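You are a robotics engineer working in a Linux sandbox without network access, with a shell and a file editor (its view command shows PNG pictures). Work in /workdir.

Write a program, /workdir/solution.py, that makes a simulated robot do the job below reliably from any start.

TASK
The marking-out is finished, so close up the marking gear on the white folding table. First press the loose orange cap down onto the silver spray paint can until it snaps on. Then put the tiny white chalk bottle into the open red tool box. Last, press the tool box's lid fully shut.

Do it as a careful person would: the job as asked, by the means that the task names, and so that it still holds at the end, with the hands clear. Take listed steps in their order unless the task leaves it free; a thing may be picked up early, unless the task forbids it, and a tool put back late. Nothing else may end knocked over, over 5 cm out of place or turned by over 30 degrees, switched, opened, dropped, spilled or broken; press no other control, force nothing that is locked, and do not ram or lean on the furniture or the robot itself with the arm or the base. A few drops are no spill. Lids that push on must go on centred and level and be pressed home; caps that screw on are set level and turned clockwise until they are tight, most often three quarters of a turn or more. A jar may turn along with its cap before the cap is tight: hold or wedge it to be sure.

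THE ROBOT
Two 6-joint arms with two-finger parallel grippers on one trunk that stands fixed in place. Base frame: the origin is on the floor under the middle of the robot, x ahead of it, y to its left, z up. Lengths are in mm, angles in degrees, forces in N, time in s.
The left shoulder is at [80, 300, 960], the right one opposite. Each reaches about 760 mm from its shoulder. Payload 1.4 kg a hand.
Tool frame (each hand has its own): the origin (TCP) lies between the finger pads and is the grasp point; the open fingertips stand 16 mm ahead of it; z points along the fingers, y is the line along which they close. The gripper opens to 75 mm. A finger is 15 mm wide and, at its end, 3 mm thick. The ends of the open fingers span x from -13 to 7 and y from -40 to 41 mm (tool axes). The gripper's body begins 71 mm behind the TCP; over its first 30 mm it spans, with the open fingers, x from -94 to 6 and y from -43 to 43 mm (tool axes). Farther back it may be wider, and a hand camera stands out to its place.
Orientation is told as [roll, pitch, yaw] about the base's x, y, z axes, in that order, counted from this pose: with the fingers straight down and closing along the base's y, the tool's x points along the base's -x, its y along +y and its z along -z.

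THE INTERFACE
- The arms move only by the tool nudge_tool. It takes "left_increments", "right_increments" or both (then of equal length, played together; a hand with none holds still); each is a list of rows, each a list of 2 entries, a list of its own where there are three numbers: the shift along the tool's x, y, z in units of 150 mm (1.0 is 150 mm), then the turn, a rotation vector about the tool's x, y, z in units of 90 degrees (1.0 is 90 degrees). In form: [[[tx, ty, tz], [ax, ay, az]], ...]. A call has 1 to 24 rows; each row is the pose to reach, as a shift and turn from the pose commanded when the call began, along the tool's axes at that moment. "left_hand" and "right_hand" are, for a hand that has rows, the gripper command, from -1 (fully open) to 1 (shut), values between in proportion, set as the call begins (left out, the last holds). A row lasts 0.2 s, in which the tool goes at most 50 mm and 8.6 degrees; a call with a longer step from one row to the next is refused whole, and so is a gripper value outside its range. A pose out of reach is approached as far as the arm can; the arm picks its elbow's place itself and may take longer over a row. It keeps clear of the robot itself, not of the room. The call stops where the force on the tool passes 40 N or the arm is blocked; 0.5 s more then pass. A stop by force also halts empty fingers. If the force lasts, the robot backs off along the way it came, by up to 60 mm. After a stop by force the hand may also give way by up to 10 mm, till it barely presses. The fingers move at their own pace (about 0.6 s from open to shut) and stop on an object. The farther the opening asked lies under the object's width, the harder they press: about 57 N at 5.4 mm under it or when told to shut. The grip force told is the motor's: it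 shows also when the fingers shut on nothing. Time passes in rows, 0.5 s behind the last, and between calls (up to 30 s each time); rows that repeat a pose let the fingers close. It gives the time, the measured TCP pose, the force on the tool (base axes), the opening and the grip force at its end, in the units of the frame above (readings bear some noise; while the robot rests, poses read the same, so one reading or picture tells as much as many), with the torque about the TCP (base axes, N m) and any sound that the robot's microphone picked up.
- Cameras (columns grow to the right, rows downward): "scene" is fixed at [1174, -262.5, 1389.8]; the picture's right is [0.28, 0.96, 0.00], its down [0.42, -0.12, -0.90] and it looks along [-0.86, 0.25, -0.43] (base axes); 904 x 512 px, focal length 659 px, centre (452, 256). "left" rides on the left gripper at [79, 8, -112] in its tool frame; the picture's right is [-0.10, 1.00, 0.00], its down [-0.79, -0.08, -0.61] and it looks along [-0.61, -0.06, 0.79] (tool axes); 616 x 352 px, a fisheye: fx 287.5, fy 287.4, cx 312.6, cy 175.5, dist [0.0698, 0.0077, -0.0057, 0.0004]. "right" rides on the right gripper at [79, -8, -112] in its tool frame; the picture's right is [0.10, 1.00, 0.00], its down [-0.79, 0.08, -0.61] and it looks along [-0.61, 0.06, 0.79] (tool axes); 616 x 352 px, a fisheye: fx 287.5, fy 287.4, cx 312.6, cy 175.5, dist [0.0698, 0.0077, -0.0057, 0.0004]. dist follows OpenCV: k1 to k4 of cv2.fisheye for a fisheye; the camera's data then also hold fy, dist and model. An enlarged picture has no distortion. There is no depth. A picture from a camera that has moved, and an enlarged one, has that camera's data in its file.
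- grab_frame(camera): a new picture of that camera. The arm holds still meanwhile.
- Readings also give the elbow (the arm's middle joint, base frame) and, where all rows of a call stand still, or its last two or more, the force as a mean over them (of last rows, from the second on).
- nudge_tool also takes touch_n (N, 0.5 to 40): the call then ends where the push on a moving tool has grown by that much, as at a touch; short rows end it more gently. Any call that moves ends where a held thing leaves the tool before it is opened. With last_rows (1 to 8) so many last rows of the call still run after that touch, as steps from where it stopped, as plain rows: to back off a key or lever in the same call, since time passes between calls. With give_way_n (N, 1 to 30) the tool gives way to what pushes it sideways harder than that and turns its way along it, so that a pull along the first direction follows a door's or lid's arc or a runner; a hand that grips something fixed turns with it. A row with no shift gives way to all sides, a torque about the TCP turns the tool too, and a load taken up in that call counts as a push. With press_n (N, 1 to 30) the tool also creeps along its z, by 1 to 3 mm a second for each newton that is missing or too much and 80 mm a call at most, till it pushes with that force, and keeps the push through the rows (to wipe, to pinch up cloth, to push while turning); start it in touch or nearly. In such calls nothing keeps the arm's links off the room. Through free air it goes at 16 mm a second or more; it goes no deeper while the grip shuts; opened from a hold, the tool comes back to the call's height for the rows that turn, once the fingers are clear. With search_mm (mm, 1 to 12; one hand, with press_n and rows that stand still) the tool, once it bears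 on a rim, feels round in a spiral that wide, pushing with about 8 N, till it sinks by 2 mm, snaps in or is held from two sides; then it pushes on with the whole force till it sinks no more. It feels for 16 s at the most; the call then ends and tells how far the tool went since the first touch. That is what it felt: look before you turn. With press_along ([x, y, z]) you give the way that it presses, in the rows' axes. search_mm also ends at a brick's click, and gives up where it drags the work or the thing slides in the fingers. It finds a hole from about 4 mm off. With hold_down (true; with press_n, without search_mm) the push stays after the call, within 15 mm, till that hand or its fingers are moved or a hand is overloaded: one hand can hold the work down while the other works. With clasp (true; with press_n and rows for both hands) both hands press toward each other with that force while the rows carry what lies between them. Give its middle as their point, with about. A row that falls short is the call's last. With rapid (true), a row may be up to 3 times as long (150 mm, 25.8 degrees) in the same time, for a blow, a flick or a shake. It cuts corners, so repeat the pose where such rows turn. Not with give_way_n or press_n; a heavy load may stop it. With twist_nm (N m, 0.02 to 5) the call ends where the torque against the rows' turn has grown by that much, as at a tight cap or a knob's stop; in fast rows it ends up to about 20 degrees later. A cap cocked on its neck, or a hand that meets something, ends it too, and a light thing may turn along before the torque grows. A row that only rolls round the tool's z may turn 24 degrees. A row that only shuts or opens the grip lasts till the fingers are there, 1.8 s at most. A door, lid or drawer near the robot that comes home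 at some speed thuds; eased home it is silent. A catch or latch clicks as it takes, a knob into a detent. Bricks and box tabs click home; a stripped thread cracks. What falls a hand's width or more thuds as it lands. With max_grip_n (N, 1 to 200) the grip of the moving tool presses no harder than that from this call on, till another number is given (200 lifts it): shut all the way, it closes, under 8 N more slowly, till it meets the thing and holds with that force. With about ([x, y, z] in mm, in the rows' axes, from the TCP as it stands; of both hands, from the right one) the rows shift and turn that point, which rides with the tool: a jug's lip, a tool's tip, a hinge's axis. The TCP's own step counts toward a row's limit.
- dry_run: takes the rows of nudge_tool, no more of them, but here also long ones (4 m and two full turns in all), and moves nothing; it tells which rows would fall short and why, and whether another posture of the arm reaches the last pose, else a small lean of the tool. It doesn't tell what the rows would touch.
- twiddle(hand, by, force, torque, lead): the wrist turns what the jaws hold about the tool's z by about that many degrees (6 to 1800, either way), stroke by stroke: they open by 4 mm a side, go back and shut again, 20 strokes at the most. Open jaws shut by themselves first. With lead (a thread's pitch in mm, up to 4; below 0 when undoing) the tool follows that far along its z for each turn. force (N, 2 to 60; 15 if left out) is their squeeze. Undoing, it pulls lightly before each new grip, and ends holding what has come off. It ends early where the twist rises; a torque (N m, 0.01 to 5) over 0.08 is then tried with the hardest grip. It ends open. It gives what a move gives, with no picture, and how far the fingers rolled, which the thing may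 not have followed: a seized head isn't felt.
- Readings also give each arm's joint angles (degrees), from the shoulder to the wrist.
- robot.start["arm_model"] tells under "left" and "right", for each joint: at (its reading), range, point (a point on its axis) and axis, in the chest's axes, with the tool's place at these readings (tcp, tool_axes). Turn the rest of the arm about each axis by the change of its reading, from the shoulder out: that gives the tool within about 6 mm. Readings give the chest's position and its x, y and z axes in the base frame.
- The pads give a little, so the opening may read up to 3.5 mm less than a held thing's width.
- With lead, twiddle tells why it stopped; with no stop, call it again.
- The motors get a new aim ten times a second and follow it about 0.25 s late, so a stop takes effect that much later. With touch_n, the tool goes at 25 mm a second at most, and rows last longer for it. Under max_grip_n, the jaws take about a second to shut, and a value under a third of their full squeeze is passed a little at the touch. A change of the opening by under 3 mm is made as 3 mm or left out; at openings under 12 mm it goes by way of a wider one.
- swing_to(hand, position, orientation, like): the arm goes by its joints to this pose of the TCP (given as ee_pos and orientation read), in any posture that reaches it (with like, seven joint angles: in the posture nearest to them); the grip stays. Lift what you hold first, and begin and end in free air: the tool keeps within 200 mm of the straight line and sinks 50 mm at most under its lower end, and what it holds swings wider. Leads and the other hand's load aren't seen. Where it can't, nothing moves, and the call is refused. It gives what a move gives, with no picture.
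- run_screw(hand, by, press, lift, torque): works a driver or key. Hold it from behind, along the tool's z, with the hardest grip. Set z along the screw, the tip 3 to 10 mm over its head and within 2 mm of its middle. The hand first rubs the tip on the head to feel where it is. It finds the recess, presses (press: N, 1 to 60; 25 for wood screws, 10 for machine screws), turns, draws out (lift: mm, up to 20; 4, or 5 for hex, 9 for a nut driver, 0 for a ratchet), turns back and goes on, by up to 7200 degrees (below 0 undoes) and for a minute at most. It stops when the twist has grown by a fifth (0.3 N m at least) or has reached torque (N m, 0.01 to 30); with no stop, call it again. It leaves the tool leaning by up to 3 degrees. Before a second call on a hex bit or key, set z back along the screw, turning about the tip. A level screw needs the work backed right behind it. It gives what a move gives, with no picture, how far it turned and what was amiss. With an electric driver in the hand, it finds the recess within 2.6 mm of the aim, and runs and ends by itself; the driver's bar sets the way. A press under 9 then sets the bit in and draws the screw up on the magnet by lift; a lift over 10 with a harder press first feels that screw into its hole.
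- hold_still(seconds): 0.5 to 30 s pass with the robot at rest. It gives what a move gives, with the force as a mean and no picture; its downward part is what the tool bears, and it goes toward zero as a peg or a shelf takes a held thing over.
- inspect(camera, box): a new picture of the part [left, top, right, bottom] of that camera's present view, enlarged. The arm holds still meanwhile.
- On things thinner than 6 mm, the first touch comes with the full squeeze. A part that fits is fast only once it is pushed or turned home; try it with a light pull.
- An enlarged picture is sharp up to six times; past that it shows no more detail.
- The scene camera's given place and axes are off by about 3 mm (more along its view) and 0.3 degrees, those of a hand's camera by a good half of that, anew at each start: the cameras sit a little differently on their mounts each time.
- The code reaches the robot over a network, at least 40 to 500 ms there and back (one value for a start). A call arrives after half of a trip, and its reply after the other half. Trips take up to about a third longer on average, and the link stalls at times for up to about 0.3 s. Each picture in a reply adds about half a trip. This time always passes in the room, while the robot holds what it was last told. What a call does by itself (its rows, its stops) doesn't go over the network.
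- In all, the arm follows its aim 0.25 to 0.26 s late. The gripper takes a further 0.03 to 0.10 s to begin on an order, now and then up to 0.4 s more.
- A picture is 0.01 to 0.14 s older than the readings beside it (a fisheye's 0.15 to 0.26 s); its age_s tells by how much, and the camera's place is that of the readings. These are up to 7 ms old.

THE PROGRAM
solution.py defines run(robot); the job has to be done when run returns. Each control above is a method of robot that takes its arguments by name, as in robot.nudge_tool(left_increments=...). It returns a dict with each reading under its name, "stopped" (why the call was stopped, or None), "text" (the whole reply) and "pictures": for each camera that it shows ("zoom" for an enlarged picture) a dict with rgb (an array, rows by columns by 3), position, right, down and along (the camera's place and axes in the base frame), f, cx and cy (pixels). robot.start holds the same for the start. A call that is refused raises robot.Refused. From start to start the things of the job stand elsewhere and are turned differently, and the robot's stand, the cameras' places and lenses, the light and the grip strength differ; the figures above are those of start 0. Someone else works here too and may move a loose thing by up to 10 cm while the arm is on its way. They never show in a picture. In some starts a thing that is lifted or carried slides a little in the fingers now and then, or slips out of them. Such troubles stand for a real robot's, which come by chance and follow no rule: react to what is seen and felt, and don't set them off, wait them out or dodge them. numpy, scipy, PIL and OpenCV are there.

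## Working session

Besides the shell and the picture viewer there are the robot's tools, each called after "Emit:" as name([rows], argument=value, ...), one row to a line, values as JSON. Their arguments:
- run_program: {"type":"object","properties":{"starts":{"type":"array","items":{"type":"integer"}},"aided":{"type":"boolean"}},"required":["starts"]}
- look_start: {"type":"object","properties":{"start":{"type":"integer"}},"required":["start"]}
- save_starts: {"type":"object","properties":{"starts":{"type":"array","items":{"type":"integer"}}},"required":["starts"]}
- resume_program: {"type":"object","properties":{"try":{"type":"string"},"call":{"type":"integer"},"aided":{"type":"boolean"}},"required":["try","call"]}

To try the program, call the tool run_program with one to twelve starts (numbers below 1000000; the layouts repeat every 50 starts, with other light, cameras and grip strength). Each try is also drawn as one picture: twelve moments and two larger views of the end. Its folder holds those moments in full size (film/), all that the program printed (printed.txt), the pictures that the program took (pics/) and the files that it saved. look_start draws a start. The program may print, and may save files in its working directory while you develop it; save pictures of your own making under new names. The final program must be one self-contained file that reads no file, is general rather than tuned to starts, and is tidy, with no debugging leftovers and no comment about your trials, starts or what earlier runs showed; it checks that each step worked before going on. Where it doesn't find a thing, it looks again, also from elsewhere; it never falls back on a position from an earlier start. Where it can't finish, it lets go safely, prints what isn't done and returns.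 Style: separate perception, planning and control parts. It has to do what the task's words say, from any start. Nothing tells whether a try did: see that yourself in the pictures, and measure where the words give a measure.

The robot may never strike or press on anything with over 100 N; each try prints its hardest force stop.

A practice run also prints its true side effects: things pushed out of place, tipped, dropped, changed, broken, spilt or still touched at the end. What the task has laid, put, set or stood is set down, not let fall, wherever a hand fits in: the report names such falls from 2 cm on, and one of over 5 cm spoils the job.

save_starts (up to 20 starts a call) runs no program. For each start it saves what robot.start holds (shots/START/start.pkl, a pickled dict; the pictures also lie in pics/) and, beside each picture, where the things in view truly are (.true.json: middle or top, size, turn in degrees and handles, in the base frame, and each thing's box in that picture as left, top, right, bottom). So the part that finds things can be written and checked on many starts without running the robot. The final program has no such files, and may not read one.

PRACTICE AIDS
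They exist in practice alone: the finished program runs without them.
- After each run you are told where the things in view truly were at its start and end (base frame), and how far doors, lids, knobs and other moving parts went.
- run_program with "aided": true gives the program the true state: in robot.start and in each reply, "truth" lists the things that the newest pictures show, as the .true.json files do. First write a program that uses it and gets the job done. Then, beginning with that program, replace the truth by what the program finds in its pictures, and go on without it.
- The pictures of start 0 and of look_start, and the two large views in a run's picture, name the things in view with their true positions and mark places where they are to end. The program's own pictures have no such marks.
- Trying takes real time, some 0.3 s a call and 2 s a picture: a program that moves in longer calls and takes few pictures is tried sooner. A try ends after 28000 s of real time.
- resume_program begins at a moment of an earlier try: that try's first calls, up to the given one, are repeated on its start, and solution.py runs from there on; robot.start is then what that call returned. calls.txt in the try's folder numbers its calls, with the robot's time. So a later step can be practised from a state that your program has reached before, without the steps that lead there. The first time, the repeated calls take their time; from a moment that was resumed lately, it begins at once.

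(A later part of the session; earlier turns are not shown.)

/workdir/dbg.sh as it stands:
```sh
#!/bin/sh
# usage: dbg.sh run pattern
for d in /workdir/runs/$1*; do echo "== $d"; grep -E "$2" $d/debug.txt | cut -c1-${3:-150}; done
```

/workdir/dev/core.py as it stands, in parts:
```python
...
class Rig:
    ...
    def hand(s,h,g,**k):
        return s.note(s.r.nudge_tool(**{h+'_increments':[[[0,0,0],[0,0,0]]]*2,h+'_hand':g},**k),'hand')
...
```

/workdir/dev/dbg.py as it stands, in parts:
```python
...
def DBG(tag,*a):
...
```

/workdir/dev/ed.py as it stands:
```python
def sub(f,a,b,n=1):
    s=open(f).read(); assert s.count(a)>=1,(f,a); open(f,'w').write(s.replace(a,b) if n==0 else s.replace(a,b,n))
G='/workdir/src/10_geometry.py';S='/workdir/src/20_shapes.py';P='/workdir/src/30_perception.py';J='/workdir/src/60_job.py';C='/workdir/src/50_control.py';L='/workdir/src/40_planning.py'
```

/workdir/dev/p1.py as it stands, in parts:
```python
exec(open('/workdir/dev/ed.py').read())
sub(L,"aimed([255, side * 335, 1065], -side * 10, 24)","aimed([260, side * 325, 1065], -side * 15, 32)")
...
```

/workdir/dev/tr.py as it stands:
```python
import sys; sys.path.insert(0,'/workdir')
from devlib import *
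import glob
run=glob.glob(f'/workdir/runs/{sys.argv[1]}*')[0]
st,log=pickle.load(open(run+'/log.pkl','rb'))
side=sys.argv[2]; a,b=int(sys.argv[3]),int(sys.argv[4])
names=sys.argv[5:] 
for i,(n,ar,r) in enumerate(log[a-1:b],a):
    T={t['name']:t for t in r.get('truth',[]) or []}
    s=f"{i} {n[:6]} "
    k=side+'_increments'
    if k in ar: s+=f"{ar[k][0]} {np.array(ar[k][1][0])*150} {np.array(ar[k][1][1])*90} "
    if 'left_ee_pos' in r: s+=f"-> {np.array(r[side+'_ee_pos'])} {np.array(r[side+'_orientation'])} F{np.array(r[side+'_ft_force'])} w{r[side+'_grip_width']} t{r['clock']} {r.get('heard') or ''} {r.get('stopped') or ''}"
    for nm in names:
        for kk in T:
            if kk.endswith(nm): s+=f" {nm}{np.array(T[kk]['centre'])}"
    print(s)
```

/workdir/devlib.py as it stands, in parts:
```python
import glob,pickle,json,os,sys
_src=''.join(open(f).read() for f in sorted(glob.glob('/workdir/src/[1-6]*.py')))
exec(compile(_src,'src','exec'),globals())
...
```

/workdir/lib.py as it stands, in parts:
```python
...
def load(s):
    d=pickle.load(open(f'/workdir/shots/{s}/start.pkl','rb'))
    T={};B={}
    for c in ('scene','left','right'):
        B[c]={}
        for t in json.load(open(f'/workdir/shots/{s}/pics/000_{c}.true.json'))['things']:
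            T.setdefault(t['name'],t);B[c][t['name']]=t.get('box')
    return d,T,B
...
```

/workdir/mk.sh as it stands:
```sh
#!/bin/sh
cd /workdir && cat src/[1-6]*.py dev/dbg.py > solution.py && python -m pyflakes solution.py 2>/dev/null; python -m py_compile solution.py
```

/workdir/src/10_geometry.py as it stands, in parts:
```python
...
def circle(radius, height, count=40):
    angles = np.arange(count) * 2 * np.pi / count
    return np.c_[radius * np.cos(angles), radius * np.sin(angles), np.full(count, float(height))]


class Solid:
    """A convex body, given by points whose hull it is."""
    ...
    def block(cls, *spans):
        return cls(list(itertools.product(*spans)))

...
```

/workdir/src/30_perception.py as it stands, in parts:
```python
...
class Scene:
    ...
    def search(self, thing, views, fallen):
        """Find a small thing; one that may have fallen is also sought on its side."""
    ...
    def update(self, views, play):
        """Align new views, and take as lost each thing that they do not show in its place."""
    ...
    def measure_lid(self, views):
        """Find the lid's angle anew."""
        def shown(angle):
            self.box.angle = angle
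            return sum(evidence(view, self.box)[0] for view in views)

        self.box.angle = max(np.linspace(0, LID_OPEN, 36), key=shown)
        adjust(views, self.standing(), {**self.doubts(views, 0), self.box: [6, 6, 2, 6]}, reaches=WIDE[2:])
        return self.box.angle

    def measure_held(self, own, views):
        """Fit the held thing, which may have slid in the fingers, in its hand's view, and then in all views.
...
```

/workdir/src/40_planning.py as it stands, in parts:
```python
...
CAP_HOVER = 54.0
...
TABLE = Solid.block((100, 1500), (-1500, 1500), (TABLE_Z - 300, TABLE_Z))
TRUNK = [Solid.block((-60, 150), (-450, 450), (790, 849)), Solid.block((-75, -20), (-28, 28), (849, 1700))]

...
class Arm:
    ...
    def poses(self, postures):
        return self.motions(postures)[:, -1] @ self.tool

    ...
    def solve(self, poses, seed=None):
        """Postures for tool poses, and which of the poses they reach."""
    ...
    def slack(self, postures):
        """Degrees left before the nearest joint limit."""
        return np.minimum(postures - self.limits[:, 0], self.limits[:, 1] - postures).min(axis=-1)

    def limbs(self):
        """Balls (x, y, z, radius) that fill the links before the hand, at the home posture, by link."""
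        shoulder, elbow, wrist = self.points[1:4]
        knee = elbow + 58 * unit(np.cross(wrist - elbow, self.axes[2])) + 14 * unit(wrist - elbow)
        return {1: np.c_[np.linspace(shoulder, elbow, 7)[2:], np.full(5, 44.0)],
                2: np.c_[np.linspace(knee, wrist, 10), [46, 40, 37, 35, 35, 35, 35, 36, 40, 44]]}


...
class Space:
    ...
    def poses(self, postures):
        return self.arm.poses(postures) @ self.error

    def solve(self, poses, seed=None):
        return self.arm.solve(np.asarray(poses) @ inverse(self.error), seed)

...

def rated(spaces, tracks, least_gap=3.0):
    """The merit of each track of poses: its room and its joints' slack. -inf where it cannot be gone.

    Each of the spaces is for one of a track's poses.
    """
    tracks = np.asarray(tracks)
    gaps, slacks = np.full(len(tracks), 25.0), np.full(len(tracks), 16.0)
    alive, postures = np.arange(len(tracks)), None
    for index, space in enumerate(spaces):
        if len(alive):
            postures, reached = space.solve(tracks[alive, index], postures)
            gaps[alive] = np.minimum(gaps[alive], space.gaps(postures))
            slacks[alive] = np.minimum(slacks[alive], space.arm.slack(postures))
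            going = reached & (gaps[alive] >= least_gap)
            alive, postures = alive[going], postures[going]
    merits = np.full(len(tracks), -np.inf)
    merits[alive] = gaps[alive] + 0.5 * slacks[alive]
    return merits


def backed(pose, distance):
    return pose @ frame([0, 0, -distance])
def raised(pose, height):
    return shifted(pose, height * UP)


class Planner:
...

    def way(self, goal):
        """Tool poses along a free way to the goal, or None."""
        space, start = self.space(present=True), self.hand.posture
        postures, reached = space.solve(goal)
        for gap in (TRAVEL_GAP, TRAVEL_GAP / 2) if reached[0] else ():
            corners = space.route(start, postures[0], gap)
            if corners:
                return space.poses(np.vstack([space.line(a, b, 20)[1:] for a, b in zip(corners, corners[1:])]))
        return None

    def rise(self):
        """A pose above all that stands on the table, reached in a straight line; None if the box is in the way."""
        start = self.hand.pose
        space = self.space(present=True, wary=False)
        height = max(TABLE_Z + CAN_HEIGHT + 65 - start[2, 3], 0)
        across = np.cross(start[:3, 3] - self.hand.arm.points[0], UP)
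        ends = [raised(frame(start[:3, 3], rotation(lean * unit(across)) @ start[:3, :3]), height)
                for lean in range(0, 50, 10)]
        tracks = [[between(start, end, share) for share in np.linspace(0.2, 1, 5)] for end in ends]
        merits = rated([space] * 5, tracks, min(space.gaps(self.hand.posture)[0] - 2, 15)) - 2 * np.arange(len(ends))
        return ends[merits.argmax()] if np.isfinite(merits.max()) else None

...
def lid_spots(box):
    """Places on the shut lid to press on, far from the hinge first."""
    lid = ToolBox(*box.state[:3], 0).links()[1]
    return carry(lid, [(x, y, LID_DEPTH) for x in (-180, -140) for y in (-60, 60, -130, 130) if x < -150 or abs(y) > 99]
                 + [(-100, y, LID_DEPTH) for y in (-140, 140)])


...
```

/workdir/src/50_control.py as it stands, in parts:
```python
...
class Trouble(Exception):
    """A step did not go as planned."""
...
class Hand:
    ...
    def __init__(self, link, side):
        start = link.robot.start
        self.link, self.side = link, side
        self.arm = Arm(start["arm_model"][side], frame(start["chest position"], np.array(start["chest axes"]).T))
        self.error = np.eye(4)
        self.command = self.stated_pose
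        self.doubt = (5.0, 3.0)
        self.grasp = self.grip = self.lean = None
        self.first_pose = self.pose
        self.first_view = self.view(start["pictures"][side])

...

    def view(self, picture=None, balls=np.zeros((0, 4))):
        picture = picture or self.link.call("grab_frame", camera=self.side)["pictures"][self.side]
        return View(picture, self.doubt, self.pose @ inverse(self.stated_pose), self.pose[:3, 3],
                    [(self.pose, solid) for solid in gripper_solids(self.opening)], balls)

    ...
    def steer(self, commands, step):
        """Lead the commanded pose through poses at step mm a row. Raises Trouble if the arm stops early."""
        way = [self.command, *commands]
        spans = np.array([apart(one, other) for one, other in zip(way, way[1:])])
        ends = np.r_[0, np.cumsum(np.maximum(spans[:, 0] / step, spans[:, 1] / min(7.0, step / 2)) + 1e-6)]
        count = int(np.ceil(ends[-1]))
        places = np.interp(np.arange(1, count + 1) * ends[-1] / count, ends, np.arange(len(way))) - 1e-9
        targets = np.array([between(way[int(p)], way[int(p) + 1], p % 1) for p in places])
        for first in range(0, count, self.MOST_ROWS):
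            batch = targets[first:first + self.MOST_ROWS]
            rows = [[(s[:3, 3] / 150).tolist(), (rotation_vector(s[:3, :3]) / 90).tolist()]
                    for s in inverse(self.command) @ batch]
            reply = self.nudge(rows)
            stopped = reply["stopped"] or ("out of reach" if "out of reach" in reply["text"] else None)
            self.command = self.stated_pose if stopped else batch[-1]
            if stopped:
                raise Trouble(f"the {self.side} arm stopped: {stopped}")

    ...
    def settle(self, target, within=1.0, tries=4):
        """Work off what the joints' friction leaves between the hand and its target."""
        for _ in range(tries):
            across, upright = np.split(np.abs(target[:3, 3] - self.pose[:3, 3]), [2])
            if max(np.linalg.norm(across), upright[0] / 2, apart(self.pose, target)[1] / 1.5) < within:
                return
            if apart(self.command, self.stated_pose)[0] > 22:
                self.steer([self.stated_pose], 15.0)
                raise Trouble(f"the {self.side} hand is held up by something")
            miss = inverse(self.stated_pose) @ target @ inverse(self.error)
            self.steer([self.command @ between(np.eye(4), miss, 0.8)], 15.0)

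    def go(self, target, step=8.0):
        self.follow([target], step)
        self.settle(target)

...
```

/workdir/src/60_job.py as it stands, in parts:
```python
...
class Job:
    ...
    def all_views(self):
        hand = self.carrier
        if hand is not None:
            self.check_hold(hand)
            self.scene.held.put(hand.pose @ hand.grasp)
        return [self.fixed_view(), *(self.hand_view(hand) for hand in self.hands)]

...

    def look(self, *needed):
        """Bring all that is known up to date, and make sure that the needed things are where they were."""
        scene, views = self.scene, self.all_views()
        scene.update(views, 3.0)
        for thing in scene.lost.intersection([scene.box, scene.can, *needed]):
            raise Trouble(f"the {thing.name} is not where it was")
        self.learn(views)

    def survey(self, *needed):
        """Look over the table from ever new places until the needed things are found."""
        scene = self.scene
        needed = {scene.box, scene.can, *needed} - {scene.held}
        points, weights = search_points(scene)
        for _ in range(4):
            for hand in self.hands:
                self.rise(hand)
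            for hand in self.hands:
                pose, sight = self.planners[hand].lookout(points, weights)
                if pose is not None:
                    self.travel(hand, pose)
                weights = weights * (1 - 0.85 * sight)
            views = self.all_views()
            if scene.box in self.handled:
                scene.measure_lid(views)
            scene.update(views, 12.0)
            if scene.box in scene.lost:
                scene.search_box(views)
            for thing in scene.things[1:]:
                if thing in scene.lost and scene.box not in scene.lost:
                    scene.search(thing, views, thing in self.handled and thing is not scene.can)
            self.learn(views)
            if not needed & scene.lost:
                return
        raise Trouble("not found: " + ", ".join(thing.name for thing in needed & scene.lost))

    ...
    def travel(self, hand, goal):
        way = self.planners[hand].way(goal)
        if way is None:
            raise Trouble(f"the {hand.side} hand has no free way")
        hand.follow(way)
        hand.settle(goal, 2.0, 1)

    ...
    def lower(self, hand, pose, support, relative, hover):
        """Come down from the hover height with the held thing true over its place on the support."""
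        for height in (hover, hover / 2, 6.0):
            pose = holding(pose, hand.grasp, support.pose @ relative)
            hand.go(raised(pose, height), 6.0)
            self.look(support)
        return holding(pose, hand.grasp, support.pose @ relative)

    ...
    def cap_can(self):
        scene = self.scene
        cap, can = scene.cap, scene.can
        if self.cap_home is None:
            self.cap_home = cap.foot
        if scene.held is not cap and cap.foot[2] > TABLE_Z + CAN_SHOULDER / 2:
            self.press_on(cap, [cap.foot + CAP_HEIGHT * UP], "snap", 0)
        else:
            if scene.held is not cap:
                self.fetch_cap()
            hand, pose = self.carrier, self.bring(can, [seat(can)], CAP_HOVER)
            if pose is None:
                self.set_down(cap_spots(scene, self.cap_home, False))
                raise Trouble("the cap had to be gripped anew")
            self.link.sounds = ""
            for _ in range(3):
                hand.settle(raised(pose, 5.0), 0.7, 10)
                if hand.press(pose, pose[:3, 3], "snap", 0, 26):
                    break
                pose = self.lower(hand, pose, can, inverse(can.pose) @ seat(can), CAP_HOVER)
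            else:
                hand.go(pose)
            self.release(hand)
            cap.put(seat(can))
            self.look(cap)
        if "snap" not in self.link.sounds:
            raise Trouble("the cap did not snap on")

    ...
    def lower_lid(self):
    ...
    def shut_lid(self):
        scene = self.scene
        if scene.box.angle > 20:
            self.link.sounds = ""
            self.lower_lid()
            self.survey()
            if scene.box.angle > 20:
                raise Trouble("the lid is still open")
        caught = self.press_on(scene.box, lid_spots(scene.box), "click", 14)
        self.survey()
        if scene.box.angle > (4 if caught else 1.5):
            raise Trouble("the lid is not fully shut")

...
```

```bash
cd /workdir; ./mk.sh; cat > dev/t3.py <<'E'
import sys,re; sys.path.insert(0,'/workdir')
from devlib import *
out=pickle.load(open('runs/020_start1/probe.pkl','rb'))
print(len(out)); print(out[0][4][-400:])
for x,y,hd,ln,t,g,q in out:
    m=re.search(r"row (\d+)[^\n]*",t)
    if 'body' in t:
        r=int(m.group(1)); i=r-3
        print(f"{x:.0f} {y:.0f} hd{hd:.0f} ln{ln:.0f} row{r} gap before/at {g[max(i-1,0)]:.0f} {g[max(i,0)]:.0f}", m.group(0)[-45:][:20] if 0 else '', end=' | ')
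print('\nfree ones, least gaps',sorted(round(float(g.min())) for *_,t,g,q in out if 'body' not in t and 'short' not in t.replace('fall short','')))
E
python dev/t3.py
```

```text
74
left hand would fall short: row 14, 15, 16, 17, 18, 19, 20 (row 14: the arm would meet the robot's body; short by 8.0 mm and 0.0 degrees; no clear posture reaches the last pose from here; it does with the tool turned by [-9.0, 12.0, -2.0] degrees about the base axes)
210 250 hd-51 ln7 row14 gap before/at 13 10  | 186 103 hd-77 ln-7 row9 gap before/at 15 5  | 260 57 hd-4 ln44 row12 gap before/at 10 -0  | 189 319 hd4 ln-17 row10 gap before/at 26 26  | 175 151 hd-11 ln-21 row9 gap before/at 16 8  | 271 144 hd3 ln28 row16 gap before/at 7 -3  | 193 255 hd-80 ln-19 row9 gap before/at 14 4  | 218 -48 hd-62 ln4 row15 gap before/at 14 12  | 201 240 hd51 ln-16 row10 gap before/at 12 12  | 215 110 hd43 ln7 row17 gap before/at 18 18  | 224 90 hd-101 ln-11 row13 gap before/at 9 7  | 204 69 hd-49 ln15 row12 gap before/at 13 10  | 242 299 hd49 ln10 row20 gap before/at 2 2  | 179 136 hd-75 ln-16 row9 gap before/at 14 4  | 205 272 hd-98 ln26 row10 gap before/at 12 11  | 193 99 hd-70 ln34 row9 gap before/at 15 5  | 233 67 hd-27 ln41 row13 gap before/at 6 -4  | 194 326 hd67 ln0 row9 gap before/at 15 5  | 247 95 hd-31 ln10 row20 gap before/at 2 -8  | 214 239 hd-123 ln6 row12 gap before/at 9 8  | 215 131 hd-97 ln-9 row12 gap before/at 10 9  | 235 244 hd8 ln18 row18 gap before/at 7 -3  | 189 312 hd-90 ln11 row6 gap before/at 45 35  | 187 223 hd-58 ln-16 row9 gap before/at 14 4  | 176 16 hd-80 ln13 row9 gap before/at 15 5  | 251 271 hd114 ln-23 row12 gap before/at 12 2  | 184 87 hd-106 ln17 row9 gap before/at 15 5  | 222 210 hd-89 ln2 row15 gap before/at 12 10  | 172 -19 hd-74 ln4 row9 gap before/at 15 5  | 226 -15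 hd34 ln18 row18 gap before/at 7 -3  | 212 237 hd-113 ln-13 row11 gap before/at 10 6  | 203 159 hd15 ln10 row20 gap before/at 2 -8  | 270 -29 hd-30 ln14 row20 gap before/at 5 5  | 244 45 hd-26 ln41 row13 gap before/at 5 -5  | 248 172 hd-113 ln-21 row12 gap before/at 13 5  | 178 -20 hd-59 ln15 row9 gap before/at 15 5  | 191 188 hd-79 ln-8 row9 gap before/at 15 5  | 229 148 hd-5 ln13 row19 gap before/at 7 -3  | 223 190 hd-31 ln22 row5 gap before/at 55 50  | 194 131 hd-30 ln18 row12 gap before/at 13 9  | 200 -12 hd-6 ln20 row18 gap before/at 4 -6  | 252 117 hd-22 ln25 row17 gap before/at 3 -7  | 207 145 hd-62 ln2 row12 gap before/at 13 10  | 227 254 hd37 ln14 row19 gap before/at 4 -6  | 186 161 hd19 ln-16 row10 gap before/at 13 13  | 189 238 hd-49 ln0 row9 gap before/at 15 5  | 236 302 hd-129 ln-14 row13 gap before/at 7 3  | 205 247 hd-125 ln-13 row10 gap before/at 13 6  | 221 -40 hd-86 ln27 row14 gap before/at 14 10  | 180 69 hd-64 ln27 row9 gap before/at 15 5  | 227 281 hd-94 ln5 row16 gap before/at 13 10  | 234 116 hd25 ln10 row20 gap before/at 2 -8  | 220 211 hd-44 ln17 row16 gap before/at 13 13  | 257 -0 hd-45 ln41 row13 gap before/at 6 -4  | 
free ones, least gaps [1, 3, 9, 11, 11, 13, 15, 15, 17, 19, 20, 23, 23, 25, 29, 30, 31, 32, 37, 37]
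```

```bash
cd /workdir; cat > dev/p2.py <<'E'
exec(open('/workdir/dev/ed.py').read())
sub(L,"TRUNK = [Solid.block((-60, 150), (-450, 450), (790, 849)), Solid.block((-75, -20), (-28, 28), (849, 1700))]",
"""TRUNK = [Solid.block((-60, 160), (-460, 460), (780, 859)), Solid.block((-75, -20), (-28, 28), (849, 1700)),
         *(Solid(np.vstack([circle(52, 849, 12), circle(52, 1005, 12)]) + [80, y, 0]) for y in (-300, 300))]""")
sub(L,"np.c_[np.linspace(shoulder, elbow, 7)[2:], np.full(5, 44.0)]","np.c_[np.linspace(shoulder, elbow, 7)[3:], np.full(4, 44.0)]")
sub(L,"""def rated(spaces, tracks, least_gap=3.0):
    \"\"\"The merit of each track of poses: its room and its joints' slack. -inf where it cannot be gone.

    Each of the spaces is for one of a track's poses.
    \"\"\"
    tracks = np.asarray(tracks)
    gaps, slacks = np.full(len(tracks), 25.0), np.full(len(tracks), 16.0)
    alive, postures = np.arange(len(tracks)), None
    for index, space in enumerate(spaces):
        if len(alive):
            postures, reached = space.solve(tracks[alive, index], postures)
            gaps[alive] = np.minimum(gaps[alive], space.gaps(postures))
            slacks[alive] = np.minimum(slacks[alive], space.arm.slack(postures))
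            going = reached & (gaps[alive] >= least_gap)
            alive, postures = alive[going], postures[going]
    merits = np.full(len(tracks), -np.inf)
    merits[alive] = gaps[alive] + 0.5 * slacks[alive]
    return merits


""","")
sub(L,"""    def way(self, goal):""","""    def rated(self, spaces, tracks, least_gap=3.0):
        \"\"\"The merit of each track of poses, each pose in its own space; -inf where it cannot be gone.

        Room and slack in the joints count for it, and nearness to a pose that has given trouble against it.
        \"\"\"
        tracks = np.asarray(tracks)
        gaps, slacks = np.full(len(tracks), 25.0), np.full(len(tracks), 16.0)
        alive, postures = np.arange(len(tracks)), None
        for index, space in enumerate(spaces):
            if len(alive):
                postures, reached = space.solve(tracks[alive, index], postures)
                gaps[alive] = np.minimum(gaps[alive], space.gaps(postures))
                slacks[alive] = np.minimum(slacks[alive], space.arm.slack(postures))
                going = reached & (gaps[alive] >= least_gap)
                alive, postures = alive[going], postures[going]
        merits = np.full(len(tracks), -np.inf)
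        merits[alive] = gaps[alive] + 0.5 * slacks[alive]
        for pose in self.hand.shunned:
            unlike = (((tracks - pose)[..., :3, :] / [0.5, 0.5, 0.5, 60]) ** 2).sum(axis=(2, 3))
            merits -= 12 * np.exp(-unlike.min(axis=1))
        return merits

    def way(self, goal):""")
s=open(L).read().replace("merits = rated(","merits = self.rated(");open(L,'w').write(s)
sub(C,"""        self.grasp = self.grip = self.lean = None
""","""        self.grasp = self.grip = self.lean = None
        self.shunned = []
""")
sub(C,"""    def view(self, picture""","""    def trouble(self, what, pose=None):
        \"\"\"A trouble to raise. Later plans keep away from the pose at which it came.\"\"\"
        self.shunned.append(self.pose if pose is None else pose)
        return Trouble(f"the {self.side} hand {what}")

    def view(self, picture""")
sub(C,'''raise Trouble(f"the {self.side} arm stopped: {stopped}")''','''raise self.trouble(f"was stopped: {stopped}")''')
sub(C,'''raise Trouble(f"the {self.side} hand is held up by something")''','''raise self.trouble("is held up by something")''')
sub(J,'''raise Trouble(f"the {hand.side} hand has no free way")''','''raise hand.trouble("has no free way", goal)''')
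sub(J,'''    def look(self, *needed):
        """Bring all that is known up to date, and make sure that the needed things are where they were."""
        scene, views = self.scene, self.all_views()
        scene.update(views, 3.0)
''','''    def observe(self, play):
        """Take views with all cameras and bring the scene up to date with them."""
        views = self.all_views()
        if self.scene.box in self.handled:
            self.scene.measure_lid(views)
        self.scene.update(views, play)
        return views

    def look(self, *needed):
        """Correct all that is known, and make sure that the needed things are where they were."""
        scene, views = self.scene, self.observe(3.0)
''')
sub(J,'''            views = self.all_views()
            if scene.box in self.handled:
                scene.measure_lid(views)
            scene.update(views, 12.0)
''','''            views = self.observe(12.0)
''')
sub(J,"for height in (hover, hover / 2, 6.0):","for height in (hover / 2, 6.0):")
sub(J,"""                pose = self.lower(hand, pose, can,""","""                hand.go(raised(pose, CAP_HOVER / 2))
                self.look(can)
                pose = self.lower(hand, pose, can,""")
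sub(J,"""            self.lower_lid()
            self.survey()""","""            self.lower_lid()
            self.look()""")
sub(J,"""lid_spots(scene.box), "click", 14)
        self.survey()""","""lid_spots(scene.box), "click", 14)
        self.look()""")
sub(P,"""        return self.box.angle

""","""        DBG("lid", self.box.state)

""")
E
python dev/p2.py; ./mk.sh
```

```text
(no output)
```

Emit:
run_program(starts=[1,7,8,10,11,12], aided=true)

```text
start 1: the program ran to its end; ended at 497 s after 209 calls; force stops 0; side effects: marking can tipped; marking can was pushed out of place; picture: runs/021_start1/film.png
truly, at the start (base frame, mm): marking paint can middle [352.0, 231.0, 842.0], turned -159.0 degrees; chalk bottle middle [193.0, 17.0, 777.0], turned -71.0 degrees; tool box middle [530.0, 60.0, 801.0], turned -90.0 degrees; tool box lid middle [705.0, 60.0, 957.0], turned to 105.0 degrees (shut 0.0, open 105.0); marking paint cap middle [260.0, 200.0, 768.0], turned 0.0 degrees; white screw carton middle [472.0, -415.0, 875.0], turned -4.0 degrees; delivery note middle [420.0, 440.0, 740.0], its own corners [[346.0, 281.0, 740.0], [552.0, 325.0, 740.0], [494.0, 599.0, 740.0], [288.0, 555.0, 740.0]], 100% lying open; ceiling clip box middle [364.0, -706.0, 752.0], turned 10.0 degrees; power load box middle [485.0, -665.0, 802.0], turned 8.0 degrees; travel mug lid middle [600.0, 565.0, 938.0], turned 0.0 degrees; drive pin box middle [475.0, -675.0, 760.0], turned 52.0 degrees; travel mug middle [600.0, 565.0, 833.0], turned 0.0 degrees
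truly, at the end (base frame, mm): marking paint can middle [265.0, 375.0, 773.0], turned -57.0 degrees; chalk bottle middle [193.0, 17.0, 777.0], turned -71.0 degrees; tool box middle [530.0, 60.0, 801.0], turned -90.0 degrees; tool box lid middle [705.0, 60.0, 957.0], turned to 105.0 degrees (shut 0.0, open 105.0); white screw carton middle [472.0, -415.0, 875.0], turned -4.0 degrees; marking paint cap middle [414.0, 370.0, 773.0], turned 67.0 degrees; delivery note middle [418.0, 438.0, 740.0], its own corners [[342.0, 281.0, 740.0], [548.0, 321.0, 740.0], [495.0, 596.0, 740.0], [289.0, 556.0, 740.0]], 100% lying open; travel mug lid middle [600.0, 565.0, 938.0], turned 0.0 degrees
truly, parts that move: tool box lid turns from 0 (shut) to 105 (open) degrees: 105 at the start, 105 to 105 on the way, 105 at the end; orange carton back flap turns from 0 (shut) to 200 (open) degrees: 118 at the start, 118 to 118 on the way, 118 at the end; site radio volume dial turns from 0 (shut) to 120 (open) degrees: 0 at the start, 0 to 0 on the way, 0 at the end
cap_can: the left hand was stopped: out of reach
cap_can: the right hand was stopped: stopped in row 3 (right hand): the arm was blocked; the commanded pose is now the measured one
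cap_can: the can is not where it was
cap_can: the right hand is held up by something
cap_can: the right hand was stopped: stopped in row 9 (right hand): the held thing left the tool; the commanded pose is now the measured one
cap_can: the left hand was stopped: out of reach
Stopped: it went wrong too often. Not done: press the cap onto the can; put the chalk bottle into the tool box; press the lid shut.

start 7: the program ran to its end; ended at 481 s after 119 calls; force stops 0; side effects: none; picture: runs/021_start7/film.png
truly, at the start (base frame, mm): marking paint can middle [357.0, 84.0, 842.0], turned -7.0 degrees; chalk bottle middle [274.0, -35.0, 777.0], turned 82.0 degrees; tool box middle [596.0, -33.0, 801.0], turned -89.0 degrees; tool box lid middle [771.0, -31.0, 957.0], turned to 105.0 degrees (shut 0.0, open 105.0); delivery note middle [420.0, 340.0, 740.0], its own corners [[346.0, 181.0, 740.0], [552.0, 225.0, 740.0], [494.0, 499.0, 740.0], [288.0, 455.0, 740.0]], 100% lying open; travel mug lid middle [600.0, 465.0, 938.0], turned 0.0 degrees; travel mug middle [600.0, 465.0, 833.0], turned 0.0 degrees; marking paint cap middle [260.0, 100.0, 768.0], turned 0.0 degrees; white screw carton middle [472.0, -515.0, 875.0], turned -4.0 degrees; site radio volume dial middle [814.0, -217.0, 838.0], turned to 0.0 degrees (shut 0.0, open 120.0); anchor box middle [810.0, 220.0, 777.0], turned -12.0 degrees; folding plan table middle [578.0, 667.0, 370.0], turned 0.0 degrees; orange carton back flap middle [744.0, -490.0, 918.0], turned to 118.0 degrees (shut 0.0, open 200.0)
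truly, at the end (base frame, mm): marking paint can middle [357.0, 84.0, 842.0], turned -7.0 degrees; chalk bottle middle [595.0, 24.0, 781.0], turned 63.0 degrees; tool box middle [596.0, -33.0, 801.0], turned -89.0 degrees; tool box lid middle [771.0, -31.0, 957.0], turned to 105.0 degrees (shut 0.0, open 105.0); marking paint cap middle [357.0, 84.0, 933.0], turned -15.0 degrees; white screw carton middle [472.0, -515.0, 875.0], turned -4.0 degrees; delivery note middle [420.0, 340.0, 740.0], its own corners [[346.0, 181.0, 740.0], [552.0, 225.0, 740.0], [494.0, 499.0, 740.0], [288.0, 455.0, 740.0]], 100% lying open; travel mug lid middle [600.0, 465.0, 938.0], turned 0.0 degrees; travel mug middle [600.0, 465.0, 833.0], turned 0.0 degrees
truly, parts that move: tool box lid turns from 0 (shut) to 105 (open) degrees: 105 at the start, 105 to 105 on the way, 105 at the end; site radio volume dial turns from 0 (shut) to 120 (open) degrees: 0 at the start, 0 to 0 on the way, 0 at the end; orange carton back flap turns from 0 (shut) to 200 (open) degrees: 118 at the start, 118 to 118 on the way, 118 at the end; site radio tuning dial turns from 0 (shut) to 180 (open) degrees: 0 at the start, 0 to 0 on the way, 0 at the end
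shut_lid: the right hand has no free way
shut_lid: the right hand has no free way
shut_lid: the right hand has no free way
shut_lid: the right hand has no free way
shut_lid: the right hand has no free way
shut_lid: the right hand has no free way
Stopped: it went wrong too often. Not done: press the lid shut.

start 8: the program ran to its end; ended at 326 s after 155 calls; force stops 0; side effects: none; picture: runs/021_start8/film.png
truly, at the start (base frame, mm): marking paint can middle [399.0, 24.0, 842.0], turned 145.0 degrees; chalk bottle middle [376.0, -139.0, 777.0], turned 122.0 degrees; tool box middle [580.0, 10.0, 801.0], turned -90.0 degrees; tool box lid middle [755.0, 10.0, 957.0], turned to 105.0 degrees (shut 0.0, open 105.0); delivery note middle [470.0, 390.0, 740.0], its own corners [[396.0, 231.0, 740.0], [602.0, 275.0, 740.0], [544.0, 549.0, 740.0], [338.0, 505.0, 740.0]], 100% lying open; marking paint cap middle [310.0, 150.0, 768.0], turned 0.0 degrees; white screw carton middle [522.0, -465.0, 875.0], turned -4.0 degrees; travel mug lid middle [650.0, 515.0, 938.0], turned 0.0 degrees; travel mug middle [650.0, 515.0, 833.0], turned 0.0 degrees
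truly, at the end (base frame, mm): marking paint can middle [399.0, 24.0, 842.0], turned 147.0 degrees; tool box middle [574.0, 7.0, 801.0], turned -88.0 degrees; tool box lid middle [573.0, 7.0, 907.0], turned to -0.0 degrees (shut 0.0, open 105.0); marking paint cap middle [399.0, 24.0, 933.0], turned 17.0 degrees; white screw carton middle [522.0, -465.0, 875.0], turned -4.0 degrees; delivery note middle [470.0, 390.0, 740.0], its own corners [[396.0, 231.0, 740.0], [602.0, 275.0, 740.0], [544.0, 549.0, 740.0], [338.0, 505.0, 740.0]], 100% lying open
truly, parts that move: tool box lid turns from 0 (shut) to 105 (open) degrees: 105 at the start, -0 to 105 on the way, -0 at the end; site radio volume dial turns from 0 (shut) to 120 (open) degrees: 0 at the start, 0 to 0 on the way, 0 at the end; site radio tuning dial turns from 0 (shut) to 180 (open) degrees: 0 at the start, 0 to 0 on the way, 0 at the end

start 10: the program ran to its end; ended at 343 s after 149 calls; force stops 0; side effects: none; picture: runs/021_start10/film.png
truly, at the start (base frame, mm): marking paint can middle [366.0, 85.0, 842.0], turned 100.0 degrees; chalk bottle middle [331.0, -155.0, 777.0], turned -168.0 degrees; tool box middle [530.0, -90.0, 801.0], turned -90.0 degrees; tool box lid middle [705.0, -90.0, 957.0], turned to 105.0 degrees (shut 0.0, open 105.0); delivery note middle [420.0, 290.0, 740.0], its own corners [[346.0, 131.0, 740.0], [552.0, 175.0, 740.0], [494.0, 449.0, 740.0], [288.0, 405.0, 740.0]], 100% lying open; travel mug lid middle [600.0, 415.0, 938.0], turned 0.0 degrees; travel mug middle [600.0, 415.0, 833.0], turned 0.0 degrees; white screw carton middle [472.0, -565.0, 875.0], turned -4.0 degrees; marking paint cap middle [260.0, 50.0, 768.0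], turned 0.0 degrees; folding plan table middle [578.0, 617.0, 370.0], turned 0.0 degrees; site radio volume dial middle [814.0, -267.0, 838.0], turned to 0.0 degrees (shut 0.0, open 120.0); orange carton back flap middle [744.0, -540.0, 918.0], turned to 118.0 degrees (shut 0.0, open 200.0); anchor box middle [810.0, 170.0, 777.0], turned -12.0 degrees
truly, at the end (base frame, mm): marking paint can middle [366.0, 85.0, 842.0], turned 100.0 degrees; tool box middle [531.0, -90.0, 801.0], turned -90.0 degrees; tool box lid middle [530.0, -90.0, 907.0], turned to -0.0 degrees (shut 0.0, open 105.0); marking paint cap middle [366.0, 85.0, 933.0], turned 46.0 degrees; delivery note middle [420.0, 290.0, 740.0], its own corners [[346.0, 131.0, 740.0], [552.0, 175.0, 740.0], [494.0, 449.0, 740.0], [288.0, 405.0, 740.0]], 100% lying open; travel mug lid middle [600.0, 415.0, 938.0], turned 0.0 degrees; white screw carton middle [472.0, -565.0, 875.0], turned -4.0 degrees; travel mug middle [600.0, 415.0, 833.0], turned 0.0 degrees
truly, parts that move: tool box lid turns from 0 (shut) to 105 (open) degrees: 105 at the start, -0 to 105 on the way, -0 at the end; site radio volume dial turns from 0 (shut) to 120 (open) degrees: 0 at the start, 0 to 0 on the way, 0 at the end; orange carton back flap turns from 0 (shut) to 200 (open) degrees: 118 at the start, 118 to 118 on the way, 118 at the end; site radio tuning dial turns from 0 (shut) to 180 (open) degrees: 0 at the start, 0 to 0 on the way, 0 at the end
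stow_bottle: the right hand has no free way
stow_bottle: the right hand has no free way

start 11: the program ran to its end; ended at 254 s after 97 calls; force stops 0; side effects: chalk bottle is still touched; picture: runs/021_start11/film.png
truly, at the start (base frame, mm): marking paint can middle [405.0, 75.0, 842.0], turned 22.0 degrees; chalk bottle middle [370.0, -79.0, 777.0], turned -36.0 degrees; tool box middle [580.0, 10.0, 801.0], turned -90.0 degrees; tool box lid middle [755.0, 10.0, 957.0], turned to 105.0 degrees (shut 0.0, open 105.0); delivery note middle [470.0, 390.0, 740.0], its own corners [[396.0, 231.0, 740.0], [602.0, 275.0, 740.0], [544.0, 549.0, 740.0], [338.0, 505.0, 740.0]], 100% lying open; marking paint cap middle [310.0, 150.0, 768.0], turned 0.0 degrees; white screw carton middle [522.0, -465.0, 875.0], turned -4.0 degrees; travel mug lid middle [650.0, 515.0, 938.0], turned 0.0 degrees; travel mug middle [650.0, 515.0, 833.0], turned 0.0 degrees
truly, at the end (base frame, mm): marking paint can middle [405.0, 75.0, 842.0], turned 22.0 degrees; chalk bottle middle [255.0, -331.0, 1059.0], turned -67.0 degrees; tool box middle [580.0, 10.0, 801.0], turned -90.0 degrees; tool box lid middle [755.0, 10.0, 957.0], turned to 105.0 degrees (shut 0.0, open 105.0); marking paint cap middle [405.0, 75.0, 933.0], turned 30.0 degrees; white screw carton middle [522.0, -465.0, 875.0], turned -4.0 degrees; delivery note middle [470.0, 390.0, 740.0], its own corners [[396.0, 231.0, 740.0], [602.0, 275.0, 740.0], [544.0, 549.0, 740.0], [338.0, 505.0, 740.0]], 100% lying open
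truly, parts that move: tool box lid turns from 0 (shut) to 105 (open) degrees: 105 at the start, 105 to 105 on the way, 105 at the end
stow_bottle: there is no way to set the bottle down
stow_bottle: there is no way to set the bottle down
stow_bottle: the right hand was stopped: out of reach
stow_bottle: the left hand was stopped: out of reach
stow_bottle: the left hand was stopped: out of reach
stow_bottle: the left hand was stopped: out of reach
Stopped: it went wrong too often. Not done: put the chalk bottle into the tool box; press the lid shut.

start 12: the program ran to its end; ended at 463 s after 131 calls; force stops 0; side effects: none; picture: runs/021_start12/film.png
truly, at the start (base frame, mm): marking paint can middle [367.0, 106.0, 842.0], turned -96.0 degrees; chalk bottle middle [331.0, 22.0, 777.0], turned 167.0 degrees; tool box middle [530.0, -40.0, 801.0], turned -90.0 degrees; tool box lid middle [705.0, -40.0, 957.0], turned to 105.0 degrees (shut 0.0, open 105.0); delivery note middle [420.0, 340.0, 740.0], its own corners [[346.0, 181.0, 740.0], [552.0, 225.0, 740.0], [494.0, 499.0, 740.0], [288.0, 455.0, 740.0]], 100% lying open; marking paint cap middle [260.0, 100.0, 768.0], turned 0.0 degrees; travel mug lid middle [600.0, 465.0, 938.0], turned 0.0 degrees; travel mug middle [600.0, 465.0, 833.0], turned 0.0 degrees; white screw carton middle [472.0, -515.0, 875.0], turned -4.0 degrees; anchor box middle [810.0, 220.0, 777.0], turned -12.0 degrees; orange carton back flap middle [744.0, -490.0, 918.0], turned to 118.0 degrees (shut 0.0, open 200.0)
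truly, at the end (base frame, mm): marking paint can middle [383.0, 84.0, 842.0], turned -72.0 degrees; chalk bottle middle [537.0, 90.0, 781.0], turned -162.0 degrees; tool box middle [530.0, -40.0, 801.0], turned -90.0 degrees; tool box lid middle [705.0, -40.0, 957.0], turned to 105.0 degrees (shut 0.0, open 105.0); marking paint cap middle [383.0, 84.0, 933.0], turned -41.0 degrees; white screw carton middle [472.0, -515.0, 875.0], turned -4.0 degrees; delivery note middle [420.0, 340.0, 740.0], its own corners [[346.0, 181.0, 740.0], [552.0, 225.0, 740.0], [494.0, 499.0, 740.0], [288.0, 455.0, 740.0]], 100% lying open; travel mug lid middle [600.0, 465.0, 938.0], turned 0.0 degrees; travel mug middle [600.0, 465.0, 833.0], turned 0.0 degrees
truly, parts that move: tool box lid turns from 0 (shut) to 105 (open) degrees: 105 at the start, 105 to 105 on the way, 105 at the end; orange carton back flap turns from 0 (shut) to 200 (open) degrees: 118 at the start, 118 to 118 on the way, 118 at the end
cap_can: the left hand is held up by something
shut_lid: the right hand has no free way
shut_lid: the right hand has no free way
shut_lid: the right hand has no free way
shut_lid: the right hand has no free way
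shut_lid: the right hand has no free way
shut_lid: the right hand has no free way
Stopped: it went wrong too often. Not done: press the lid shut.
```

```bash
cd /workdir; ./dbg.sh 021 "EVENT|plan|end|\] lid" 90
```

```text
== /workdir/runs/021_start1
[7 43s] plan left [11.3, 9.2] 10 [261.9 198.3 778. ] z[-0.09, -0.15, -0.98]
[27 51s] plan right [8.8, 9.3] 50 [257.6 197.4 778. ] z[0.0, 0.77, -0.64]
[70 113s] EVENT snap stopped in row 3 (right hand): the arm was blocked; the commanded pos
[139 249s] EVENT thud, thud stopped in row 9 (right hand): the held thing left the tool; t
[147 352s] plan left [7.2, -inf] -60 [404.6 373.5 773.7] z[0.44, -0.19, -0.87]
[174 358s] EVENT pop None
[209 370s] end
== /workdir/runs/021_start10
[9 41s] plan left [23.9, 23.1] 20 [247.7  45.1 778. ] z[0.09, -0.33, -0.94]
[47 59s] EVENT snap None
[53 64s] plan right [15.2, 24.2] 20 [ 316.  -161.8  782. ] z[0.09, 0.33, -0.94]
[110 239s] plan right [-inf, 30.3] [ 660.9 -289.9 1018.5] z[0.97, -0.01, -0.26][ 534.7 -28
[123 241s] EVENT click None
[127 242s] lid [519.7 -89.2 359.9  -1.1]
[127 244s] plan right [30.9, 32.6] [ 445.1 -148.7  938. ] z[0.38, 0.19, -0.91]
[133 246s] lid [521.7 -87.9 359.9  -0.7]
[146 248s] lid [522.  -89.1 360.   -0.8]
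[149 250s] end
== /workdir/runs/021_start11
[8 38s] plan left [23.9, 17.2] 30 [307.  130.4 778. ] z[0.25, -0.43, -0.87]
[51 53s] EVENT snap None
[57 57s] plan right [21.0, 21.7] 50 [364.  -83.1 782. ] z[0.54, 0.54, -0.64]
[97 172s] end
== /workdir/runs/021_start12
[8 42s] plan left [20.2, 19.9] 20 [251.9 109.6 778. ] z[-0.0, -0.34, -0.94]
[31 50s] plan right [19.2, 20.9] 40 [262.7 103.5 778. ] z[0.0, 0.64, -0.77]
[74 65s] EVENT snap None
[80 69s] plan right [10.4, 23.1] 50 [325.7  26.6 782. ] z[0.38, 0.66, -0.64]
[121 131s] plan right [-inf, 27.7] [ 674.8 -234.3 1018.5] z[0.96, -0.13, -0.26][ 548.6 -23
[131 612s] end
== /workdir/runs/021_start7
[8 45s] plan right [8.3, 11.0] 30 [251.3  96.1 778. ] z[0.13, 0.48, -0.87]
[60 61s] EVENT snap None
[66 65s] plan right [11.8, 22.4] 50 [264.6 -37.1 782. ] z[0.0, 0.77, -0.64]
[109 135s] plan right [19.7, 23.8] [ 736.  -231.1 1018.5] z[0.91, 0.01, -0.42][ 609.8 -232
[119 624s] end
== /workdir/runs/021_start8
[7 38s] plan left [24.0, 18.1] 30 [302.3 143.8 778. ] z[0.25, -0.43, -0.87]
[56 53s] EVENT snap None
[62 58s] plan right [12.8, 20.5] 50 [ 367.5 -145.   782. ] z[0.54, -0.54, -0.64]
[114 146s] plan left [23.8, 19.4] [ 718.   198.7 1018.5] z[0.9, 0.12, -0.42][591.8 198.9 9
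[131 186s] EVENT click None
[135 187s] lid [571.    1.8 362.3  -0.8]
[135 188s] plan left [30.6, 30.3] [490.9  60.9 937.5] z[0.48, -0.31, -0.82]
[140 190s] lid [570.6   1.6 362.3  -0.7]
[153 192s] lid [566.2  -0.1 362.2  -0.7]
[155 194s] end
```

```bash
cd /workdir; grep -vE "check (tool|bottle)|held" runs/021_start1/debug.txt | awk -F'[[ ]' '$2>=44 && $2<=100' | cut -c1-140; python dev/tr.py 021_start1 right 58 76 cap can | cut -c1-200
```

```text
[47 58s] check can [353.7 231.  740.    0.    0. ] err [ 1.7 -1.   0.5] 0.70(0.8) 0.53(0.9) 0.73(0.5)
[47 59s] joint cap [258.7 194.2 756.5  -1.2   1.2] err [ 1.3 -1.2  2.5] 0.93(0.8) 0.79(0.2) 0.86(0.8)
[47 59s]    relative err [-0.2  0.2  2. ] true off [-94. -36. -60.]
[52 107s] check can [353.8 230.3 740.    0.    0. ] err [ 1.8 -1.7  0.5] 0.76(0.6) 0.60(0.8) 0.62(0.2)
[52 108s] joint cap [354.9 231.6 953.1  -0.1   1. ] err [ 2.5 -1.4  1.1] 0.91(0.9) 0.79(0.7) 0.90(0.8)
[52 108s]    relative err [0.6 0.1 0.6] true off [  1.   1. 138.]
[58 109s] check can [354.  230.8 740.    0.    0. ] err [ 2.  -1.2  0.5] 0.78(0.5) 0.60(0.7) 0.76(0.3)
[58 110s] joint cap [354.3 230.1 932.2  -0.7   0.4] err [ 2.5 -0.6  1.2] 0.93(0.9) 0.93(0.6) 0.90(0.8)
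[58 110s]    relative err [0.6 0.3 0.7] true off [  0.  -1. 117.]
[65 112s] check can [354.8 231.  740.    0.    0. ] err [ 2.8 -1.   0.5] 0.81(0.3) 0.44(0.4) 0.78(0.1)
[65 112s] joint cap [354.1 230.5 911.1  -0.2   0.2] err [ 3.2 -1.4  1.1] 0.90(0.6) 1.00(0.4) 0.86(0.7)
[65 112s]    relative err [ 0.5 -0.4  0.6] true off [-1.  0. 96.]
[66 112s] press 2.0 [ 0.8 -1.1  0.6] 
[67 113s] press 5.0 [-0.8 -0.9 -0.4] 
[68 113s] press 8.0 [-0.3 -1.3 -1.8] 
[69 113s] press 11.0 [-0.9 -1.4 -3.1] 
[70 113s] EVENT snap stopped in row 3 (right hand): the arm was blocked; the commanded pose is now the measured one
[78 115s] check can [355.8 231.5 740.    0.    0. ] err [ 38.8 377.5 -67.5] 0.11(0.6) 0.05(0.1) -0.00(1.0)
[78 127s] found can [313.  -58.6 740.    0.    0. ] err [ -4.   87.4 -67.5] 0.13(0.9) 0.00(0.0) 0.02(0.7)
[78 128s] joint cap [ 330.3 -144.6  973.4   -3.5   10. ] err [ 3.1 -2.9  1. ] 1.09(0.4) 0.00(0.0) 0.87(0.8)
[78 128s]    relative err [ -35.6 -380.4   68.5] true off [15.  6. 90.]
[84 141s] found can [ 195.1 -137.3  740.     0.     0. ] err [   5.1    0.7 -116.5] 0.04(0.5) 0.22(1.0) 0.14(0.4)
[84 142s] joint cap [ 190.6 -145.1 1024.1    0.7   -0.8] err [ 1.2 -7.5  2.1] 0.00(0.0) 0.00(0.0) 0.85(0.8)
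[84 142s]    relative err [ -4.5 -11.8 118.6] true off [-1.  0. 91.]
[91 144s] check can [ 196.5 -135.8  740.     0.     0. ] err [  3.5  -3.8 -50.5] -0.02(0.1) 0.11(0.7) 0.31(0.3)
[99 157s] found can [364.2 -77.8 740.    0.    0. ] err [  23.2   57.2 -111.5] -0.02(1.0) 0.09(0.5) 0.42(0.3)
[99 157s] joint cap [ 340.2 -143.8 1019.2    0.8   -2.1] err [ 2.2 -8.2  2.2] 0.90(0.7) 0.94(0.7) 0.76(0.8)
[99 157s]    relative err [146.7  -7.4 113.7] true off [-4. -1. 91.]
58 nudge_ -> [ 266.8 -315.7 1064.6] [ -0.8 -30.5  17. ] F[0.8 0.  0.8] w75.0 t123.7   cap[405.  75. 933.] can[405.  75. 842.]
59 nudge_ 1 [0 0 0] [0 0 0] -> [ 266.8 -315.7 1064.6] [ -0.8 -30.5  17. ] F[ 0.3 -0.5 -0.1] w55.0 t124.9   cap[405.  75. 933.] can[405.  75. 842.]
60 nudge_ 17 [ 21.4 188.  269.5] [-18.8 -16.8 -21.4] -> [ 332.1 -106.8  823.5] [  0.9 -48.3  43.8] F[2.1 0.  3.8] w55.0 t129.3   cap[405.  75. 933.] can[405.  75. 842.]
61 nudge_ 1 [2.1 2.5 1.8] [-0.2  0.4 -0.4] -> [ 329.5 -104.7  819.5] [  0.6 -47.9  44.5] F[-0.5  0.9  4.2] w55.0 t130.3   cap[405.  75. 933.] can[405.  75. 842.]
62 inspec  cap[405.  75. 933.] can[405.  75. 842.]
63 grab_f  cap[405.  75. 933.] can[405.  75. 842.]
64 grab_f  cap[405.  75. 933.] can[405.  75. 842.]
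65 nudge_ 5 [  2.3 -17.8  30.1] [ 0.3 -0.4  0.2] -> [ 351.1 -102.2  794.7] [  0.8 -47.1  44.4] F[-2.9  0.4  2.6] w55.0 t135.3   cap[405.  75. 933.] can[405.  75. 842.]
66 nudge_ 1 [-2.4 -1.3  1.9] [ 0.2 -0.6 -0.2] -> [ 354.1 -100.6  794.7] [  0.5 -47.9  44.5] F[-2.5 -0.2  2. ] w55.0 t136.3   cap[405.  75. 933.] can[405.  75. 842.]
67 inspec  cap[405.  75. 933.] can[405.  75. 842.]
68 grab_f  cap[405.  75. 933.] can[405.  75. 842.]
69 grab_f  cap[405.  75. 933.] can[405.  75. 842.]
70 nudge_ 5 [ 1.3  0.1 33.3] [-0.   0.2 -0.1] -> [372.1 -84.4 773.1] [  0.4 -48.   44.7] F[-2.3 -4.   3.6] w55.0 t141.2   cap[405.  75. 933.] can[405.  75. 842.]
71 nudge_ 1 [-1.7 -0.5  2.3] [ 0.2 -0.2 -0.2] -> [375.2 -82.1 773.8] [ -0.1 -48.2  45.1] F[-3.1 -2.1  1.7] w55.0 t142.2   cap[405.  75. 933.] can[405.  75. 842.]
72 nudge_ 1 [0 0 0] [0 0 0] -> [377.1 -80.9 774.5] [ -0.6 -48.7  45.4] F[-1.  -1.4  0.4] w32.8 t144.8   cap[405.  75. 933.] can[405.  75. 842.]
73 nudge_ 4 [-20.   -0.2 -18.1] [ 0.1 -0.2  0.1] -> [372.  -84.6 792. ] [ -0.1 -47.4  45. ] F[-0.6 -0.4 -3.7] w32.8 t146.5   cap[405.  75. 933.] can[405.  75. 842.]
74 inspec  cap[405.  75. 933.] can[405.  75. 842.]
75 grab_f  cap[405.  75. 933.] can[405.  75. 842.]
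76 grab_f  cap[405.  75. 933.] can[405.  75. 842.]
```

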